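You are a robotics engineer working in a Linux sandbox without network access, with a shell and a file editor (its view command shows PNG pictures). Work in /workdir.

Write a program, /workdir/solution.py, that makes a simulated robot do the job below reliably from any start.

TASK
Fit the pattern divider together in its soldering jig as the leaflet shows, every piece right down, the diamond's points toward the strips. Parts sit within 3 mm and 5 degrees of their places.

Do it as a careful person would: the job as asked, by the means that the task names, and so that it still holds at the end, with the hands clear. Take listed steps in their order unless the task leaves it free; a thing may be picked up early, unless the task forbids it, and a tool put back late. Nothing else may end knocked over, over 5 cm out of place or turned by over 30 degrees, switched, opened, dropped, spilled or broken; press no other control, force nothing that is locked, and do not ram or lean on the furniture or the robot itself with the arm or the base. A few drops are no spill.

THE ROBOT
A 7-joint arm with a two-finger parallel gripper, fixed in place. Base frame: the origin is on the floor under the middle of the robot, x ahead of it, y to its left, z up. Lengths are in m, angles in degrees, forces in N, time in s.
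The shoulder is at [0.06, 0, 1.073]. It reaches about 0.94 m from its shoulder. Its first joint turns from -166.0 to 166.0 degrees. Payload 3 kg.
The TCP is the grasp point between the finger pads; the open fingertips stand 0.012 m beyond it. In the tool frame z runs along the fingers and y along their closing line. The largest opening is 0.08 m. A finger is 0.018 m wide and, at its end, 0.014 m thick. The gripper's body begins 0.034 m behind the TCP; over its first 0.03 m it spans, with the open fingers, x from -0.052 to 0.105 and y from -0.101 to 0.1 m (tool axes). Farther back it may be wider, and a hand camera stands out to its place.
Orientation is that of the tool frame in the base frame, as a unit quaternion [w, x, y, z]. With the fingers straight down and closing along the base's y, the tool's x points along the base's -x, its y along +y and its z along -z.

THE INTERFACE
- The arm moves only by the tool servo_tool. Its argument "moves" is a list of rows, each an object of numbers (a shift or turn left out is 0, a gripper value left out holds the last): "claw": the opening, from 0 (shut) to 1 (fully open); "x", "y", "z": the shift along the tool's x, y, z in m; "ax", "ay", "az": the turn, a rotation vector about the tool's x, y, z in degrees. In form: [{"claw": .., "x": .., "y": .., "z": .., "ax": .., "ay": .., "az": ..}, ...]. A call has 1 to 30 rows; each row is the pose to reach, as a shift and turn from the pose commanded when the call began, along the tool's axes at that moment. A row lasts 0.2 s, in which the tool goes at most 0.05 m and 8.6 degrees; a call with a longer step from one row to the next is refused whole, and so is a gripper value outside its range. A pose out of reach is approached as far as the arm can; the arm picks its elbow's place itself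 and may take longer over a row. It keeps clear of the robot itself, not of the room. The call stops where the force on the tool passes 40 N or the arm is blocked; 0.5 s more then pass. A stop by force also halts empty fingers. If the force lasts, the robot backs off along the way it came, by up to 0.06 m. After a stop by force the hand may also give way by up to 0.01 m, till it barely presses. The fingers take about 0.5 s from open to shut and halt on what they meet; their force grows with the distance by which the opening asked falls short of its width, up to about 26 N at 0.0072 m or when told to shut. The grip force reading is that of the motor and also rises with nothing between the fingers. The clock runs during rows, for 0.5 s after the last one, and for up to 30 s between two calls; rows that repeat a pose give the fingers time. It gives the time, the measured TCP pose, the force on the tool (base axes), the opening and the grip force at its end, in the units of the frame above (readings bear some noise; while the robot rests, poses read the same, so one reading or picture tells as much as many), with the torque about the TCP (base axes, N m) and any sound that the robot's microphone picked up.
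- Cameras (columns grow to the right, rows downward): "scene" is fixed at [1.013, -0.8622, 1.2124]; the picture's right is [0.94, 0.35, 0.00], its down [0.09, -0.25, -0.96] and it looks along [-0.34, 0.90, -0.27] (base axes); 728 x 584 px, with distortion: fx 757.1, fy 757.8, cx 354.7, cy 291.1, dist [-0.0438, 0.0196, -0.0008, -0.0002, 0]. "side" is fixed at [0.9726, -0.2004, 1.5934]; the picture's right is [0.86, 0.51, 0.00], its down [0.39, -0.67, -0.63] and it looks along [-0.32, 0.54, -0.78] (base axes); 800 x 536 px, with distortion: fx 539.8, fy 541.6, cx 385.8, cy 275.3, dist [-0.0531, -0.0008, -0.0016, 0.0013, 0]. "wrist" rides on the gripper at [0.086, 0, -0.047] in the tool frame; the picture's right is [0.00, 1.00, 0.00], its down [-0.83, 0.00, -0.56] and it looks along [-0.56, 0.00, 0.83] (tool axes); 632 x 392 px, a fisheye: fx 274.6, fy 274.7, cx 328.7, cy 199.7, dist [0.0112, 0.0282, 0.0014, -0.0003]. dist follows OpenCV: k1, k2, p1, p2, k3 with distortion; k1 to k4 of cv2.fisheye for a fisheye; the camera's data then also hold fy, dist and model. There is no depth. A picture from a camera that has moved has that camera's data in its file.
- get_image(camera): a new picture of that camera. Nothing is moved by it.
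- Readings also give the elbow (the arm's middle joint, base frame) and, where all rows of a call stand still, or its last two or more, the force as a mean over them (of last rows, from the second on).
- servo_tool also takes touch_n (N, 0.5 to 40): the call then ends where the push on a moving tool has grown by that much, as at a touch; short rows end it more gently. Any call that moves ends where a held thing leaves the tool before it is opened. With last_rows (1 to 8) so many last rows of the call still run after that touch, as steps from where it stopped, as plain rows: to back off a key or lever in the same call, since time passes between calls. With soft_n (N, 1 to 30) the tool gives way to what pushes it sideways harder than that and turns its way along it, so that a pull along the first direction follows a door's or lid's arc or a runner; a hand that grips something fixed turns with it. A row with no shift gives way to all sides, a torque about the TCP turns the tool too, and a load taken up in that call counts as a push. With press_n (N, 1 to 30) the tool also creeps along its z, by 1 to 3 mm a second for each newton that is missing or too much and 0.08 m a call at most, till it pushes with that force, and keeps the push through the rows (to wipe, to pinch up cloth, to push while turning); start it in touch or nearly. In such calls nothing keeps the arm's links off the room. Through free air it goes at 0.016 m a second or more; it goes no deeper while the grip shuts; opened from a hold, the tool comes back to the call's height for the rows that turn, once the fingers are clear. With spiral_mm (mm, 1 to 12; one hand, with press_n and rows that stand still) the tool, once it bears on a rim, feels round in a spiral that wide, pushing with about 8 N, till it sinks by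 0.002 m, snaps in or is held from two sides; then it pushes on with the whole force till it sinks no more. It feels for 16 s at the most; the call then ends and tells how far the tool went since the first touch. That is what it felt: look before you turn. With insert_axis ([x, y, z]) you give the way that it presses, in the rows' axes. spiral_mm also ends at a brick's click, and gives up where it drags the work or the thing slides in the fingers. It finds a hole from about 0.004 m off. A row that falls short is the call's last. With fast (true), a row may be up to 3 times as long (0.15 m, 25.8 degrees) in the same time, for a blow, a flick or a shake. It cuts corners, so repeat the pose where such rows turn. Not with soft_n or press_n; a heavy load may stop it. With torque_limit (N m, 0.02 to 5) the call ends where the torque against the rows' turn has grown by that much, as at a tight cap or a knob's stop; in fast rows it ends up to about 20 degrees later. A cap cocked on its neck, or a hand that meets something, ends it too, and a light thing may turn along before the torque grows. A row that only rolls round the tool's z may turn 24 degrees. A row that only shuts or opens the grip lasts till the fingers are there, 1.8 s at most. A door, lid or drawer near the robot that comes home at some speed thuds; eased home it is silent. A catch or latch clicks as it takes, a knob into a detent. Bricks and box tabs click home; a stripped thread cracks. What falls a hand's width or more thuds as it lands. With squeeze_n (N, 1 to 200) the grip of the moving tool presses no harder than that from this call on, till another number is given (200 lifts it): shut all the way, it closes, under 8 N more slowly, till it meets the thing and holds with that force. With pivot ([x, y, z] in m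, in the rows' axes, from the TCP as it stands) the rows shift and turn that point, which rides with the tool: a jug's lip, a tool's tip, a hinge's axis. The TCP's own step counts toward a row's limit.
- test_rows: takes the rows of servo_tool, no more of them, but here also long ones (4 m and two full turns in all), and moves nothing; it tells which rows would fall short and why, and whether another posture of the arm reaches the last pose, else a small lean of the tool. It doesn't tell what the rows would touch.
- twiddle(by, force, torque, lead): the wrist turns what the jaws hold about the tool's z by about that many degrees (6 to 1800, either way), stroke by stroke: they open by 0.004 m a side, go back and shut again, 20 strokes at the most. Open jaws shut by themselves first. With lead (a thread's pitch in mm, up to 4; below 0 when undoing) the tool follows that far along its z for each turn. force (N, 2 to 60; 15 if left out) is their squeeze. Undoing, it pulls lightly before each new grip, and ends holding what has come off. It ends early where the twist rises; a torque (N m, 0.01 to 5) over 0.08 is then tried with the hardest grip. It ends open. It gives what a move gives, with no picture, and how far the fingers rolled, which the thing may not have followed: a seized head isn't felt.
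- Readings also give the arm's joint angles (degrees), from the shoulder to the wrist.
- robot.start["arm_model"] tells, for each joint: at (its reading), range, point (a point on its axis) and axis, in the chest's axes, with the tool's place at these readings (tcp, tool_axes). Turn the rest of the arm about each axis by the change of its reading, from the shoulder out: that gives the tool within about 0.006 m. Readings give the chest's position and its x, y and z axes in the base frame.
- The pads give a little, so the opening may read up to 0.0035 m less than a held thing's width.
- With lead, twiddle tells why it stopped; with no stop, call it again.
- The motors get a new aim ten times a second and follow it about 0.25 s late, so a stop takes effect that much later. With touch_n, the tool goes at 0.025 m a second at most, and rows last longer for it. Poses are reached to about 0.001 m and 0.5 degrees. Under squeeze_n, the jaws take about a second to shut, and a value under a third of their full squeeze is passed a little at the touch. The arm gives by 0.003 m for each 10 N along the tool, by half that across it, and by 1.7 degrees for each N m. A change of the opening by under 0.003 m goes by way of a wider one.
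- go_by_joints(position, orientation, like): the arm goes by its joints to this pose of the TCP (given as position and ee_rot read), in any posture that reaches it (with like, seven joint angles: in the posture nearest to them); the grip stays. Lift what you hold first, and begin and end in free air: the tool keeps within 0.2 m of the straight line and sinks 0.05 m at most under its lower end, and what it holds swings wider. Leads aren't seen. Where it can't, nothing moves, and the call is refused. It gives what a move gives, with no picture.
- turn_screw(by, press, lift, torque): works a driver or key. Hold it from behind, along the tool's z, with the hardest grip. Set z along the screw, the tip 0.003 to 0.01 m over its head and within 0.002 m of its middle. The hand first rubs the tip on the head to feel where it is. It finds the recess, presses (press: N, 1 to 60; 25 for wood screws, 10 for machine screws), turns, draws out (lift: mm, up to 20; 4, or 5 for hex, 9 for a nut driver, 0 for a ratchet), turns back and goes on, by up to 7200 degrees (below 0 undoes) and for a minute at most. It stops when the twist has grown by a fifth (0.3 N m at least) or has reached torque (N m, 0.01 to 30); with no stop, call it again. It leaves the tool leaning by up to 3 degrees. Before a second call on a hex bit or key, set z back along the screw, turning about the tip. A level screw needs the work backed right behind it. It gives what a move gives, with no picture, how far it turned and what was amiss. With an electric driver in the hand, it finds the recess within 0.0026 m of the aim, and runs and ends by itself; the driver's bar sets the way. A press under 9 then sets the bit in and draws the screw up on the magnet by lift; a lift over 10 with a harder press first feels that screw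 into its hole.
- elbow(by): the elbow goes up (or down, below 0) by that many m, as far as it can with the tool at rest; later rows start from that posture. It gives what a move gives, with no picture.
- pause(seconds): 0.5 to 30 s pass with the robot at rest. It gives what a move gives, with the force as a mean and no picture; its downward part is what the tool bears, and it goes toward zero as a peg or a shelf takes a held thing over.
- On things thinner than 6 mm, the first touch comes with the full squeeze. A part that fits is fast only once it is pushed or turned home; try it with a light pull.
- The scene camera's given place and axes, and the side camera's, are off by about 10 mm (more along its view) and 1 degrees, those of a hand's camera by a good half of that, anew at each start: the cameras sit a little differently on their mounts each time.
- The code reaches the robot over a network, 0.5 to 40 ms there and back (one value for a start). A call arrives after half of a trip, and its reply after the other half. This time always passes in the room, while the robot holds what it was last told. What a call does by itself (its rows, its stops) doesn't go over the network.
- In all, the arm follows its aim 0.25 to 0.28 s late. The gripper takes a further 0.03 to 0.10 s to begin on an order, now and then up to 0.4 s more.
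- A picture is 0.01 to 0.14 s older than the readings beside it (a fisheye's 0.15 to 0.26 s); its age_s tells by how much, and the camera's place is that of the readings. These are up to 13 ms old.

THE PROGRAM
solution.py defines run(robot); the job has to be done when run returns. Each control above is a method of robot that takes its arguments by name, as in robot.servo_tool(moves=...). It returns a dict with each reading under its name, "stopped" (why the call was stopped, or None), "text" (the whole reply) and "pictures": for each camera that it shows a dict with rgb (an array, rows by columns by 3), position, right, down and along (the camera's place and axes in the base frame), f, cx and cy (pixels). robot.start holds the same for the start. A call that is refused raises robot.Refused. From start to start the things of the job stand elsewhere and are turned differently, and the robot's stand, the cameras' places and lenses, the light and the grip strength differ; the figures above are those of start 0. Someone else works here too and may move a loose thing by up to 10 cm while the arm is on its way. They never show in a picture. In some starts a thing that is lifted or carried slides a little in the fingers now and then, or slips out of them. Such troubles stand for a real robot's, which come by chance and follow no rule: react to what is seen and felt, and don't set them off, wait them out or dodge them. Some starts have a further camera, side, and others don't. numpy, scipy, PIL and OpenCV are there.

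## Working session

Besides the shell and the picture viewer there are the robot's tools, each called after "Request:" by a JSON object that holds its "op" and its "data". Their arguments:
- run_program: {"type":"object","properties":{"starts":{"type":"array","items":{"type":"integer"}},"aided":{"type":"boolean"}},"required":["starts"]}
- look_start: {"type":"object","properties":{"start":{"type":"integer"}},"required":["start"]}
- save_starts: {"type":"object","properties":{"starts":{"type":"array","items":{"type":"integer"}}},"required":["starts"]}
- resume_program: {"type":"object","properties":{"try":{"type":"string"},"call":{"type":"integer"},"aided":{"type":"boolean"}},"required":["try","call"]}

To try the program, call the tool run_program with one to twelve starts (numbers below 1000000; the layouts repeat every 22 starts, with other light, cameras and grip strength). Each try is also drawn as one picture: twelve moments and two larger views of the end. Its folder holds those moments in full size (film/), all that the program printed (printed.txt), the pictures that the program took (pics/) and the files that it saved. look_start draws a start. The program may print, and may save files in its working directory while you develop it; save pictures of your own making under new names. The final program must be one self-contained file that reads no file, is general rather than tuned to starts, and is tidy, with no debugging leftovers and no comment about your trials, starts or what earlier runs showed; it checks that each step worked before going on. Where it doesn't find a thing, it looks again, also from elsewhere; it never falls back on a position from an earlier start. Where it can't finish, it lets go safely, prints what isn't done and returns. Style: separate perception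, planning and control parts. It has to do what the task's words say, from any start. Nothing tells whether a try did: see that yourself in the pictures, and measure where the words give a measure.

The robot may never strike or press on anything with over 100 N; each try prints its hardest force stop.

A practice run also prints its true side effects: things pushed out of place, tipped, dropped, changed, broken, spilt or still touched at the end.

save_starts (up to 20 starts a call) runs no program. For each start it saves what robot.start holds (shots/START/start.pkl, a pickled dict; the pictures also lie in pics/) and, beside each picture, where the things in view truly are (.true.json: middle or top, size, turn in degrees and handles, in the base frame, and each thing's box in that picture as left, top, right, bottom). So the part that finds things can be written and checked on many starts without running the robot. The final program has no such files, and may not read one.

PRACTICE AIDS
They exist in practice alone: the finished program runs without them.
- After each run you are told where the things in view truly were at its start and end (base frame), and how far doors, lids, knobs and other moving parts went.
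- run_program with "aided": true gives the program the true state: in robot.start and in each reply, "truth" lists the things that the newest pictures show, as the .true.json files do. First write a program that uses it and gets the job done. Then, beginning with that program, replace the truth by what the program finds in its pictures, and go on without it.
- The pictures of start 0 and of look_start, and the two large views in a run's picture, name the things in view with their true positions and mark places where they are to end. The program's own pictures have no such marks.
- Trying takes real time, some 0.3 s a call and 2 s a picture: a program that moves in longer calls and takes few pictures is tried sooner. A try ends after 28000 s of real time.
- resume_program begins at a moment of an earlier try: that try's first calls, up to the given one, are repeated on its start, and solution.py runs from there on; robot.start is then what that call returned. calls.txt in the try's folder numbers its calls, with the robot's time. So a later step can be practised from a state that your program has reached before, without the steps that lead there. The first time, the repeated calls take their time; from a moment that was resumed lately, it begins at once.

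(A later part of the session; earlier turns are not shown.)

View /workdir/v/a.png

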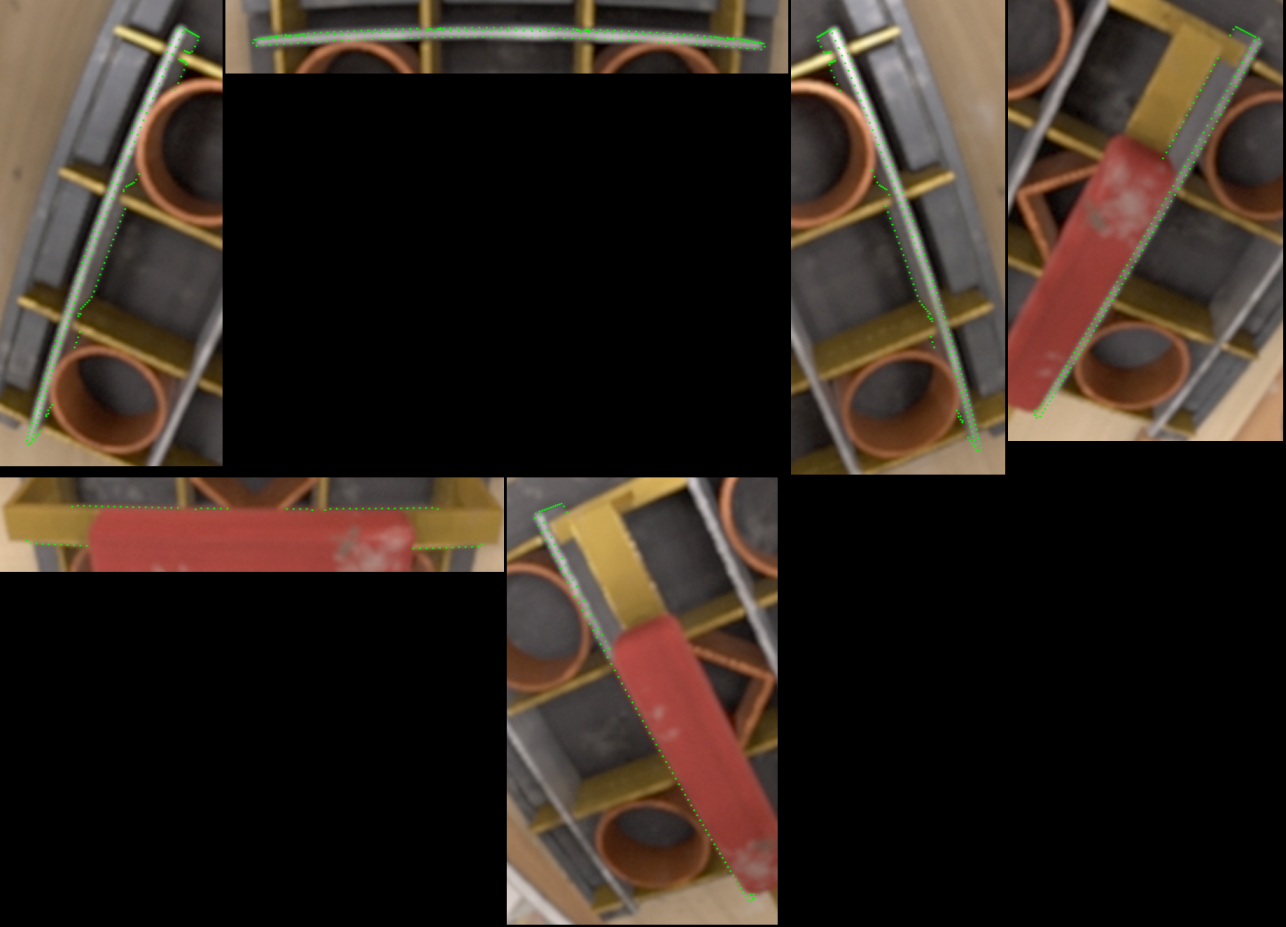

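```bash
cd /workdir && wc -l src/*.py && cat build.sh ed.py
```

```text
   162 src/a_geom.py
   190 src/b_models.py
   204 src/c_percep.py
    94 src/d1_fit.py
   250 src/d2_find.py
   226 src/d3_world.py
   442 src/e_plan.py
   318 src/f_control.py
   193 src/g_job.py
  2079 total
#!/bin/bash
cd /workdir; cat src/[a-z]*_*.py > core.py
if [ "$1" = final ]; then cp core.py solution.py; elif [ -n "$1" ]; then cat core.py "$@" > solution.py; fi
def sub(path,a,b):
    path='src/'+path if not path.endswith('xd.py') else path
    s=open(path).read(); assert s.count(a)==1,(path,a,s.count(a)); open(path,'w').write(s.replace(a,b))
def cut(path,a,b,new):
    """replace from marker a up to (not including) marker b"""
    path='src/'+path; s=open(path).read(); assert s.count(a)==1,(path,a,s.count(a)); i=s.index(a); j=len(s) if b is None else s.index(b,i+1)
    open(path,'w').write(s[:i]+new+s[j:])
```

```bash
cd /workdir && cat src/a_geom.py src/b_models.py src/c_percep.py
```

```text
"""Fit the pattern divider together in its soldering jig.

The program has five parts: geometry, part models, perception, planning and control; the job
itself follows at the end. Poses are 4 x 4 matrices in the base frame, lengths are in metres.
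"""
import copy
import itertools
from dataclasses import dataclass, field

import cv2
import numpy as np
from scipy import ndimage, optimize, signal
from scipy.spatial import cKDTree
from scipy.spatial.transform import Rotation

# =============================================================================================
# Geometry
# =============================================================================================

MM = 0.001
UP = np.array([0.0, 0.0, 1.0])


def frame(rotation=None, position=None):
    pose = np.eye(4)
    if rotation is not None:
        pose[:3, :3] = rotation
    if position is not None:
        pose[:3, 3] = position
    return pose


def shift(x=0.0, y=0.0, z=0.0):
    return frame(position=(x, y, z))


def turn(axis, degrees):
    return frame(Rotation.from_euler(axis, degrees, degrees=True).as_matrix())


def raised(pose, height):
    return shift(z=height) @ pose


def invert(pose):
    return frame(pose[:3, :3].T, -pose[:3, :3].T @ pose[:3, 3])


def apply(pose, points):
    return np.asarray(points) @ pose[:3, :3].T + pose[:3, 3]


def nudge(pose, step):
    """The pose after a shift (step[:3]) and a turn about its own origin (step[3:]), base axes."""
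    return frame(Rotation.from_rotvec(step[3:]).as_matrix() @ pose[:3, :3], pose[:3, 3] + step[:3])


def difference(start, end):
    """The step that nudges start to end."""
    spin = Rotation.from_matrix(end[:3, :3] @ start[:3, :3].T).as_rotvec()
    return np.r_[end[:3, 3] - start[:3, 3], spin]


def separation(first, second):
    """Distance (m) and angle (degrees) between two poses."""
    step = difference(first, second)
    return np.linalg.norm(step[:3]), np.degrees(np.linalg.norm(step[3:]))


def unit(vectors):
    return vectors / np.maximum(np.linalg.norm(vectors, axis=-1, keepdims=True), 1e-12)


def heading(vector):
    return np.degrees(np.arctan2(vector[1], vector[0]))


def tilt(pose):
    """Degrees between the pose's z axis and the vertical."""
    return np.degrees(np.arccos(np.clip(pose[2, 2], -1, 1)))


def wrap(degrees, period=360.0):
    return (degrees + period / 2) % period - period / 2


class Boxes:
    """A set of oriented boxes, for lines of sight and for clearances."""

    def __init__(self, poses=(), halves=()):
        self.poses = np.reshape(poses, (-1, 4, 4))
        self.halves = np.reshape(halves, (-1, 3))

    @classmethod
    def spanning(cls, *spans):
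        """Boxes given as (x0, x1, y0, y1, z0, z1) in millimetres."""
        spans = np.reshape(spans, (-1, 3, 2)) * MM
        return cls([frame(position=middle) for middle in spans.mean(2)], np.ptp(spans, axis=2) / 2)

    @classmethod
    def union(cls, sets):
        sets = [cls(), *sets]
        return cls(np.concatenate([s.poses for s in sets]), np.concatenate([s.halves for s in sets]))

    def placed(self, pose):
        return Boxes(pose @ self.poses, self.halves)

    def near(self, points, reach):
        """Those boxes that may come within reach of the points' bounding box."""
        extent = np.einsum("bij,bj->bi", np.abs(self.poses[:, :3, :3]), self.halves) + reach
        middles = self.poses[:, :3, 3]
        keep = np.all((middles + extent > points.min(0)) & (middles - extent < points.max(0)), 1)
        return Boxes(self.poses[keep], self.halves[keep])

    def local(self, points):
        return (points[None] - self.poses[:, None, :3, 3]) @ self.poses[:, :3, :3]

    def crossings(self, starts, rays, margin):
        """Where lines, given in each box's axes, enter and leave the boxes grown by a margin."""
        rays, half = np.where(np.abs(rays) < 1e-9, 1e-9, rays), self.halves[:, None] + margin
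        first, second = (-half - starts) / rays, (half - starts) / rays
        return np.minimum(first, second).max(2), np.maximum(first, second).min(2)

    def hide(self, points, eye):
        """Which points cannot be seen from the eye."""
        if not len(points):
            return np.zeros(0, bool)
        boxes = self.near(np.vstack([points, eye]), 0.0)
        starts = boxes.local(points + unit(eye - points) * 0.5 * MM)
        enter, leave = boxes.crossings(starts, boxes.local(eye[None]) - starts, -0.25 * MM)
        return np.any((enter < leave) & (leave > 0) & (enter < 1), axis=0)

    def headroom(self, points, margin):
        """How far the boxes must rise to pass over all the points with a margin."""
        enter, leave = self.crossings(self.local(points), -self.poses[:, None, 2, :3], margin)
        return leave[enter < leave].max(initial=-np.inf)

    def corners(self):
        signs = np.array(list(itertools.product((-1, 1), repeat=3)))
        return (signs * self.halves[:, None]) @ self.poses[:, :3, :3].transpose(0, 2, 1) + self.poses[:, None, :3, 3]

    def bottom(self):
        return self.corners()[..., 2].min()

    def distance(self, points, limit):
        """The least distance of the points from the boxes (negative inside), at most limit."""
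        boxes = self.near(points, limit)
        if not len(boxes.poses):
            return limit
        excess = np.abs(boxes.local(points)) - boxes.halves[:, None]
        signed = np.linalg.norm(np.maximum(excess, 0), axis=2) + np.minimum(excess.max(2), 0)
        return min(limit, signed.min())

    def skin(self, spacing):
        """Points spread over the boxes' surfaces."""
        points = []
        for pose, half in zip(self.poses, self.halves):
            ticks = [np.linspace(-1, 1, int(np.ceil(2 * h / spacing)) + 1) for h in half]
            grid = np.stack(np.meshgrid(*ticks), -1).reshape(-1, 3)
            points.append(apply(pose, grid[np.abs(grid).max(1) > 0.999] * half))
        return np.concatenate(points)


# =============================================================================================
# Models of the parts and of the hand (sizes in millimetres, origins in the parts' middles)
# =============================================================================================

GRID = (-75, -25, 25, 75)       # where the strips run in the jig
RACK_SLOTS = (-63, -21, 21, 63)
PART_HEIGHT = 26 * MM           # of strips, rings and diamond
JIG_FLOOR = 20 * MM             # above the jig's underside, which is its origin
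COMB_HEIGHT = 12 * MM
RAIL_HEIGHT = 10.5 * MM
RAIL_END = 78 * MM              # from the middle of a rack


class Shape:
    """A part as edge samples (for fitting) and boxes (for sight lines and clearances)."""

    def __init__(self, name, colour, boxes):
        self.name, self.colour, self.boxes = name, colour, boxes
        self.edges = np.zeros((0, 4, 3))    # point, tangent, and the normals of the two faces
        self.skin = boxes.skin(6 * MM)
        self.patches = {colour: self.skin[::len(self.skin) // 150 + 1]}     # surface points by colour

    def add_prism(self, axes, outline, low, high, spacing=3.0):
        """Edges of an anticlockwise outline in two axes, drawn out along the third."""
        basis = np.eye(3)[["xyz".index(axis) for axis in axes]]
        corners = np.array(outline, float) @ basis[:2]
        sides = np.roll(corners, -1, 0) - corners
        normals = unit(sides @ basis[:2].T[:, ::-1] * (1, -1)) @ basis[:2]
        samples = []

        def add(start, span, first, second):
            count = int(np.linalg.norm(span) / spacing + 0.6)
            for k in range(count):
                samples.append([(start + span * (k + 0.5) / count) * MM, unit(span), first, second])

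        for i, corner in enumerate(corners):
            add(corner + basis[2] * low, sides[i], normals[i], -basis[2])
            add(corner + basis[2] * high, sides[i], normals[i], basis[2])
            add(corner + basis[2] * low, basis[2] * (high - low), normals[i], normals[i - 1])
        self.edges = np.concatenate([self.edges, samples])
        return self


def rectangle(a0, a1, b0, b1):
    return [(a0, b0), (a1, b0), (a1, b1), (a0, b1)]


def rounded(a0, a1, b0, b1, radius):
    outline = []
    for k, (a, b) in enumerate(rectangle(a0 + radius, a1 - radius, b0 + radius, b1 - radius)):
        for angle in np.radians(180 + 90 * k + np.array([0, 22.5, 45, 67.5, 90])):
            outline.append((a + radius * np.cos(angle), b + radius * np.sin(angle)))
    return outline


def slotted(half_length, low, high, depth, width, chamfer):
    """Outline of a plate with four chamfered slots in its upper edge."""
    outline = [(-half_length, low), (half_length, low), (half_length, high)]
    for middle in GRID[::-1]:
        side = [(width / 2 + chamfer, high), (width / 2, high - 1.3 * chamfer), (width / 2, high - depth)]
        outline += [(middle + a, b) for a, b in side] + [(middle - a, b) for a, b in side[::-1]]
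    return outline + [(-half_length, high)]


def teeth(half_length, width):
    """The stretches between the four slots."""
    ends = [-half_length] + [m + s * width / 2 for m in GRID for s in (-1, 1)] + [half_length]
    return list(zip(ends[::2], ends[1::2]))


def strip_shape(name, colour, half_length, slots_up):
    sign = 1 if slots_up else -1
    spans = [(-half_length, half_length, -1, 1, -13 * sign, -0.5 * sign)]
    spans += [(a, b, -1, 1, -13, 13) for a, b in teeth(half_length, 3.4)]
    outline = [(a, sign * b) for a, b in slotted(half_length, -13, 13, 13.5, 3.4, 1.6)][::sign]
    return Shape(name, colour, Boxes.spanning(*spans)).add_prism("xzy", outline, -1, 1, 2.5)


def tube_shape(name, sides, width, wall):
    """A short upright tube whose section is a regular polygon, width across its flats."""
    count = min(sides, 16)
    apothem = width / 2 * np.cos(np.pi / count) / np.cos(np.pi / sides)
    half = ((wall / 2, apothem * np.tan(np.pi / count), 13),) * count
    poses = [turn("z", 360 * k / count) @ shift(x=(apothem - wall / 2) * MM) for k in range(count)]
    shape = Shape(name, "copper", Boxes(poses, np.array(half) * MM))
    angles = 2 * np.pi * (np.arange(sides) + 0.5) / sides
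    circle = np.c_[np.cos(angles), np.sin(angles)] / np.cos(np.pi / sides)
    shape.add_prism("xyz", circle * width / 2, -13, 13, 2.5)
    return shape.add_prism("xyz", circle[::-1] * (width / 2 - wall), -13, 13, 2.5)


def jig_shape():
    spans = [(-108, 108, -100, 100, 0, 19), (-106, 106, -98, 98, 0, 20)]
    spans += [(s * 85, s * 95.5, a, b, 20, 32) for s in (-1, 1) for a, b in teeth(95, 3.4)]
    spans += [(s * 96, s * 104, -95, 95, 20, 32) for s in (-1, 1)]
    shape = Shape("jig", "tin", Boxes.spanning(*spans))
    shape.add_prism("xyz", rectangle(-107.7, 107.7, -99.7, 99.7), 0.5, 19.3, 4.0)
    for low, high in ((85, 95.5), (-95.5, -85)):
        shape.add_prism("yzx", slotted(95, 20, 32, 11.9, 3.4, 1.8), low, high)
    for low, high in ((96.8, 103.7), (-103.7, -96.8)):
        shape.add_prism("xyz", rectangle(low, high, -95, 95), 20, 32, 4.0)
    return shape


def handle_shape():
    """The bridge runs along x; its two channel feet run along y."""
    spans = [(-43, 43, -9, 9, 19, 27), (-43, 43, -5, 5, 15, 31), (-43, 43, -7.5, 7.5, 16.5, 29.5),
             (-76, 76, -6, 6, 13, 15)]
    for s in (-1, 1):
        spans += [(s * 74, s * 76, -6, 6, -21, 15), (s * 71, s * 79, -23, 23, -22, -21),
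                  (s * 71, s * 73, -23, 23, -31, -21), (s * 77, s * 79, -23, 23, -31, -21)]
    shape = Shape("handle", "red", Boxes.spanning(*spans))
    along = np.abs(shape.skin[:, 0])
    shape.patches = {"red": shape.skin[along < 42 * MM][::7], "brass": shape.skin[along > 48 * MM][::7]}
    shape.add_prism("yzx", rounded(-9, 9, 15, 31, 4), -43.5, 43.5)
    arch = [(74, -21), (76, -21), (76, 15), (-76, 15), (-76, -21), (-74, -21), (-74, 13), (74, 13)]
    shape.add_prism("xzy", arch, -6, 6)
    channel = [(2, -31), (4, -31), (4, -21), (-4, -21), (-4, -31), (-2, -31), (-2, -22), (2, -22)]
    for middle in (-75, 75):
        shape.add_prism("xzy", [(middle + a, b) for a, b in channel], -23, 23, 2.5)
    return shape


def rack_shape():
    """Two rails on the board, with the strips' slots across them. The origin is on the board."""
    ends = [-78] + [middle + side for middle in RACK_SLOTS for side in (-2, 2)] + [78]
    spans = [(x - 5, x + 5, a, b, 0, 10.5) for x in (-50, 50) for a, b in zip(ends[::2], ends[1::2])]
    shape = Shape("rack", "copper", Boxes.spanning(*spans))
    for span in spans:
        shape.add_prism("xyz", rectangle(*span[:4]), *span[4:])
    return shape


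JIG = jig_shape()
RACK = rack_shape()
LONG_STRIP = strip_shape("long strip", "brass", 95, slots_up=True)
CROSS_STRIP = strip_shape("cross strip", "tin", 83, slots_up=False)
RING = tube_shape("ring", 48, 46, 2)
DIAMOND = tube_shape("diamond", 4, 32, 2)
HANDLE = handle_shape()
STRIPS, TUBES = (LONG_STRIP, CROSS_STRIP), (RING, DIAMOND)

LEVEL_IN_JIG = JIG_FLOOR + PART_HEIGHT / 2
SEATS = {   # the parts' poses in the jig, in the order of the leaflet
    LONG_STRIP: [shift(0, y * MM, LEVEL_IN_JIG) for y in GRID],
    CROSS_STRIP: [shift(x * MM, 0, LEVEL_IN_JIG) @ turn("z", 90) for x in GRID],
    RING: [shift(x * MM, y * MM, LEVEL_IN_JIG) for x in (-50, 50) for y in (-50, 50)],
    DIAMOND: [shift(z=LEVEL_IN_JIG) @ turn("z", 45)],
    HANDLE: [shift(z=LEVEL_IN_JIG + 35 * MM) @ turn("z", 90)],
}
RIM = {     # how far over its seat a part is stopped if it misses its slots or its cell
    LONG_STRIP: COMB_HEIGHT, CROSS_STRIP: PART_HEIGHT, RING: PART_HEIGHT, DIAMOND: PART_HEIGHT, HANDLE: 9 * MM,
}


def variants(shape, pose):
    """The poses in which the shape looks just as it does in this one."""
    step = {RING: 15, DIAMOND: 90}.get(shape, 180)
    flips = (0, 180) if shape in TUBES else (0,)
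    return [pose @ turn("x", flip) @ turn("z", angle) for flip in flips for angle in range(0, 360, step)]


def rack_slots(rack):
    return [rack @ shift(0, y * MM, PART_HEIGHT / 2) for y in RACK_SLOTS]


DOWN = turn("y", 180)           # the tool with its fingers straight down
FULL_OPENING = 80 * MM
FINGERTIP = 12 * MM             # beyond the TCP
CAMERA_PLACE = np.array([0.086, 0.0, -0.047])
CAMERA_AXIS = unit(np.array([-0.56, 0.0, 0.83]))
PALM = Boxes.spanning((-26, 26, -102, 102, -64, -34), (-34, 34, -104, 104, -110, -64),
                      (-54, -26, -20, 20, -85, -38), (72, 112, -18, 18, -78, -34),
                      (-50, 50, -50, 50, -220, -110))


def finger_boxes(opening, margin=0.0):
    gap, m = opening / MM / 2, margin / MM
    spans = []
    for s in (-1, 1):
        spans += [(-9 - m, 9 + m, s * (gap - m), s * (gap + 14 + m), -10, 12 + m),
                  (-10 - m, 10 + m, s * (gap + 5 - m), s * (gap + 21 + m), -19, -9),
                  (-11 - m, 11 + m, s * (gap + 5 - m), s * (gap + 27 + m), -36, -18)]
    return Boxes.spanning(*spans)



def hand_boxes(opening):
    return Boxes.union([PALM, finger_boxes(opening)])

# =============================================================================================
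# Perception
# =============================================================================================

@dataclass
class Mount:
    """What is learned about a camera during the run."""
    error: np.ndarray = field(default_factory=lambda: np.eye(4))    # its true pose in the reported
    grey: np.ndarray = field(default_factory=lambda: np.zeros(2))   # the hues of a grey thing


class View:
    """One picture with its camera. A hand picture also knows the tool's pose and opening."""

    def __init__(self, picture, mount=None, tool=None, opening=0.0):
        self.rgb = np.asarray(picture["rgb"], np.uint8)
        axes = np.array([picture["right"], picture["down"], picture["along"]], float).T
        self.reported = frame(Rotation.from_matrix(axes).as_matrix(), picture["position"])
        self.mount, self.tool, self.opening = mount or Mount(), tool, opening
        self.focal = np.array([picture["f"], picture.get("fy", picture["f"])])
        self.centre = np.array([picture["cx"], picture["cy"]])
        self.dist = np.array(picture.get("dist", np.zeros(5)), float)
        self.fisheye = picture.get("model") == "fisheye"
        self.cache = {}

    @property
    def camera(self):
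        return self.reported @ self.mount.error

    @property
    def eye(self):
        return self.camera[:3, 3]

    def lens(self, angle):
        return 1 + sum(k * angle ** (2 * i + 2) for i, k in enumerate(self.dist[:4]))

    def project(self, points):
        """Pixels of the points, and which of them lie inside the picture."""
        local = apply(invert(self.camera), points)
        radius = np.maximum(np.hypot(local[..., 0], local[..., 1]), 1e-9)
        angle = np.arctan2(radius, local[..., 2])
        if self.fisheye:
            spread = angle * self.lens(angle)
        else:
            slope = np.tan(np.minimum(angle, 1.2))
            spread = slope * (1 + self.dist[0] * slope ** 2 + self.dist[1] * slope ** 4)
        pixels = local[..., :2] * (spread / radius)[..., None] * self.focal + self.centre
        inside = (angle < 1.08) & np.all((pixels > 2) & (pixels < np.array(self.rgb.shape[1::-1]) - 3), -1)
        return pixels, inside

    def rays(self, pixels):
        """Directions of fisheye pixels, in camera axes."""
        offset = (pixels - self.centre) / self.focal
        spread = angle = np.linalg.norm(offset, axis=-1, keepdims=True)
        for _ in range(8):
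            angle = spread / self.lens(angle)
        return np.concatenate([unit(offset) * np.sin(angle), np.cos(angle)], -1)

    def hand(self):
        """What of the hand may stand in the picture."""
        if self.tool is None:
            return Boxes()
        if "hand" not in self.cache:
            body = Boxes.spanning((-30, 30, -104, 104, -70, -33))
            self.cache["hand"] = Boxes.union([finger_boxes(self.opening, 1.5 * MM), body])
        return self.cache["hand"].placed(self.tool)

    def usable(self):
        """A picture that is 1 where the scene shows, and 0 at the hand and the lens's rim."""
        if "usable" not in self.cache:
            mask = np.ones(self.rgb.shape[:2], np.float32)
            if self.tool is not None:
                rows, columns = np.mgrid[0:mask.shape[0]:4, 0:mask.shape[1]:4]
                rays = self.rays(np.stack([columns, rows], -1).reshape(-1, 2) + 1.5)
                hidden = self.hand().hide(apply(self.camera, rays * 0.25), self.eye) | (rays[:, 2] < 0.47)
                hidden = ndimage.binary_dilation(hidden.reshape(rows.shape), iterations=2)
                mask -= np.kron(hidden, np.ones((4, 4)))[:mask.shape[0], :mask.shape[1]]
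            self.cache["usable"] = mask
        return self.cache["usable"]

    def tone(self):
        """The picture in logarithms, so that contrasts do not depend on the light."""
        if "tone" not in self.cache:
            self.cache["tone"] = np.log(cv2.GaussianBlur(self.rgb.astype(np.float32), (0, 0), 0.5) + 20)
        return self.cache["tone"]

    def hues(self):
        """Redness and yellowness of each pixel."""
        logs = np.log(cv2.GaussianBlur(self.rgb.astype(np.float32), (0, 0), 0.7) + 4)
        return (logs[..., :2] - logs[..., 1:] - self.mount.grey).astype(np.float32)

    def colour(self, name):
        """How well each pixel matches a material, from 0 to 1."""
        if name not in self.cache:
            red, yellow = np.moveaxis(self.hues(), -1, 0)
            margins = {"copper": (red - 0.5, yellow - 0.45 * red, 1.7 * red - yellow),
                       "red": (red - 0.7, 0.45 * red - yellow),
                       "brass": (yellow - 0.65, yellow - 1.7 * red),
                       "tin": (0.22 - red, 0.3 - yellow)}[name]
            self.cache[name] = np.clip(np.min(margins, axis=0) / 0.15 + 0.5, 0, 1)
        return self.cache[name]

    def discounting(self, colour, boxes):
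        """A copy of the view in which a colour is unknown wherever the boxes account for it."""
        mask = np.zeros(self.rgb.shape[:2], np.uint8)
        for pixels, inside in zip(*self.project(boxes.corners())):
            if inside.any():
                cv2.fillConvexPoly(mask, cv2.convexHull(np.round(pixels).astype(np.int32)), 1)
        other = copy.copy(self)
        other.cache = {**self.cache, colour: np.where(cv2.dilate(mask, None, iterations=2), np.nan, self.colour(colour))}
        return other

    def read_colour(self, colour, points):
        values, seen = self.read(self.colour(colour), points)
        return np.nan_to_num(values), seen & ~np.isnan(values)

    def slopes(self):
        """Products of the tones' gradients: along columns squared, mixed, along rows squared."""
        if "slopes" not in self.cache:
            x, y = (cv2.Sobel(self.tone(), -1, *order, scale=1 / 8) for order in ((1, 0), (0, 1)))
            self.cache["slopes"] = np.stack([np.sum(a * b, 2) for a, b in ((x, x), (x, y), (y, y))], -1)
        return self.cache["slopes"]

    def read(self, image, points):
        """The image's values at points in space, and which of the points the view shows."""
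        pixels, inside = self.project(points)
        return sample(image, pixels), inside & (sample(self.usable(), pixels) > 0.9)


def sample(image, pixels):
    """The image's values at pixels of any shape, interpolated."""
    flat = np.asarray(pixels, np.float32).reshape(-1, 2)
    padded = np.pad(flat, ((0, -len(flat) % 1024), (0, 0))).reshape(-1, 1024, 2)
    values = cv2.remap(image, padded, None, cv2.INTER_LINEAR, borderMode=cv2.BORDER_REPLICATE)
    return values.reshape(-1, *image.shape[2:])[:len(flat)].reshape(*np.shape(pixels)[:-1], *image.shape[2:])


def plan_grid(middle, half_size, cell, height):
    """Points of a level square, as rows along y by columns along x."""
    ticks = np.arange(-half_size, half_size, cell)
    x, y = np.meshgrid(middle[0] + ticks, middle[1] + ticks)
    return np.stack([x, y, np.full_like(x, height)], -1)


def features(view, middle):
    """Small marks around middle, seen from above: their places on the level, rays and looks."""
    if "features" not in view.cache:
        grid = plan_grid(middle, 0.36, 0.75 * MM, middle[2])
        plan, seen = view.read(cv2.cvtColor(view.rgb, cv2.COLOR_RGB2GRAY), grid)
        sift = cv2.SIFT_create(2500, contrastThreshold=0.008)
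        keys, looks = sift.detectAndCompute(plan, ndimage.minimum_filter(seen, 15).astype(np.uint8))
        small = [i for i, key in enumerate(keys) if key.size < 10]
        view.cache["features"] = None
        if len(small) > 2:
            spots = sample(grid.astype(np.float32), np.array([keys[i].pt for i in small]) - 0.25)
            view.cache["features"] = spots, view.rays(view.project(spots)[0]), looks[small]
    return view.cache["features"]


def calibrate_mount(views, middle):
    """Set the views' mount so that marks around middle agree between them. Returns the marks' places."""
    cameras, rays = [], []
    for one, other in itertools.combinations([view for view in views if features(view, middle)], 2):
        (spots, ways, looks), (other_spots, other_ways, other_looks) = (features(v, middle) for v in (one, other))
        for best, second in cv2.BFMatcher().knnMatch(looks, other_looks, k=2):
            i, j = best.queryIdx, best.trainIdx
            if best.distance < 0.72 * second.distance and np.linalg.norm(spots[i] - other_spots[j]) < 0.12:
                cameras.append((one.reported, other.reported))
                rays.append((ways[i], other_ways[j]))
    if len(rays) < 60:
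        return np.zeros((0, 3))
    cameras, rays = np.array(cameras), np.array(rays)

    def sight_lines(step):
        poses = cameras @ nudge(np.eye(4), step)
        ways = np.einsum("nkij,nkj->nki", poses[..., :3, :3], rays)
        return poses[:, 0, :3, 3], poses[:, 1, :3, 3] - poses[:, 0, :3, 3], ways[:, 0], ways[:, 1]

    def misses(step):
        _, base, first, second = sight_lines(step)
        lever = np.sqrt(np.sum(np.cross(base, first) ** 2 + np.cross(base, second) ** 2, axis=1))
        return np.sum(base * np.cross(first, second), axis=1) / lever * views[0].focal[0]

    step, usual = np.zeros(6), np.array([4, 4, 10, 8, 8, 8]) * 0.001
    for scale in (5, 1, 0.3):
        step = optimize.least_squares(lambda s: np.r_[misses(s), 0.15 * s / usual], step, loss="cauchy",
                                      f_scale=scale, x_scale=MM).x
    views[0].mount.error = nudge(np.eye(4), step)
    for view in views:
        view.cache.pop("usable", None)
    eye, base, first, second = sight_lines(step)
    normal = np.cross(first, second)
    depth = np.sum(np.cross(base, second) * normal, axis=1) / np.sum(normal ** 2, axis=1)
    good = (np.abs(misses(step)) < 0.5) & (np.linalg.norm(normal, axis=1) > 0.3)
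    marks = (eye + first * depth[:, None])[good]
    return marks[cKDTree(marks).query_ball_point(marks, 0.015, return_length=True) > 3]


def reading_bias(views):
    """By how much the tool's position readings differ from the camera's, along the floor."""
    equations = [np.c_[view.tool[:3, :3], -np.eye(3)[:, :2]] for view in views]
    offsets = [view.reported[:3, 3] - apply(view.tool, CAMERA_PLACE) for view in views]
    return np.r_[np.linalg.lstsq(np.concatenate(equations), np.concatenate(offsets), rcond=None)[0][3:], 0]
```

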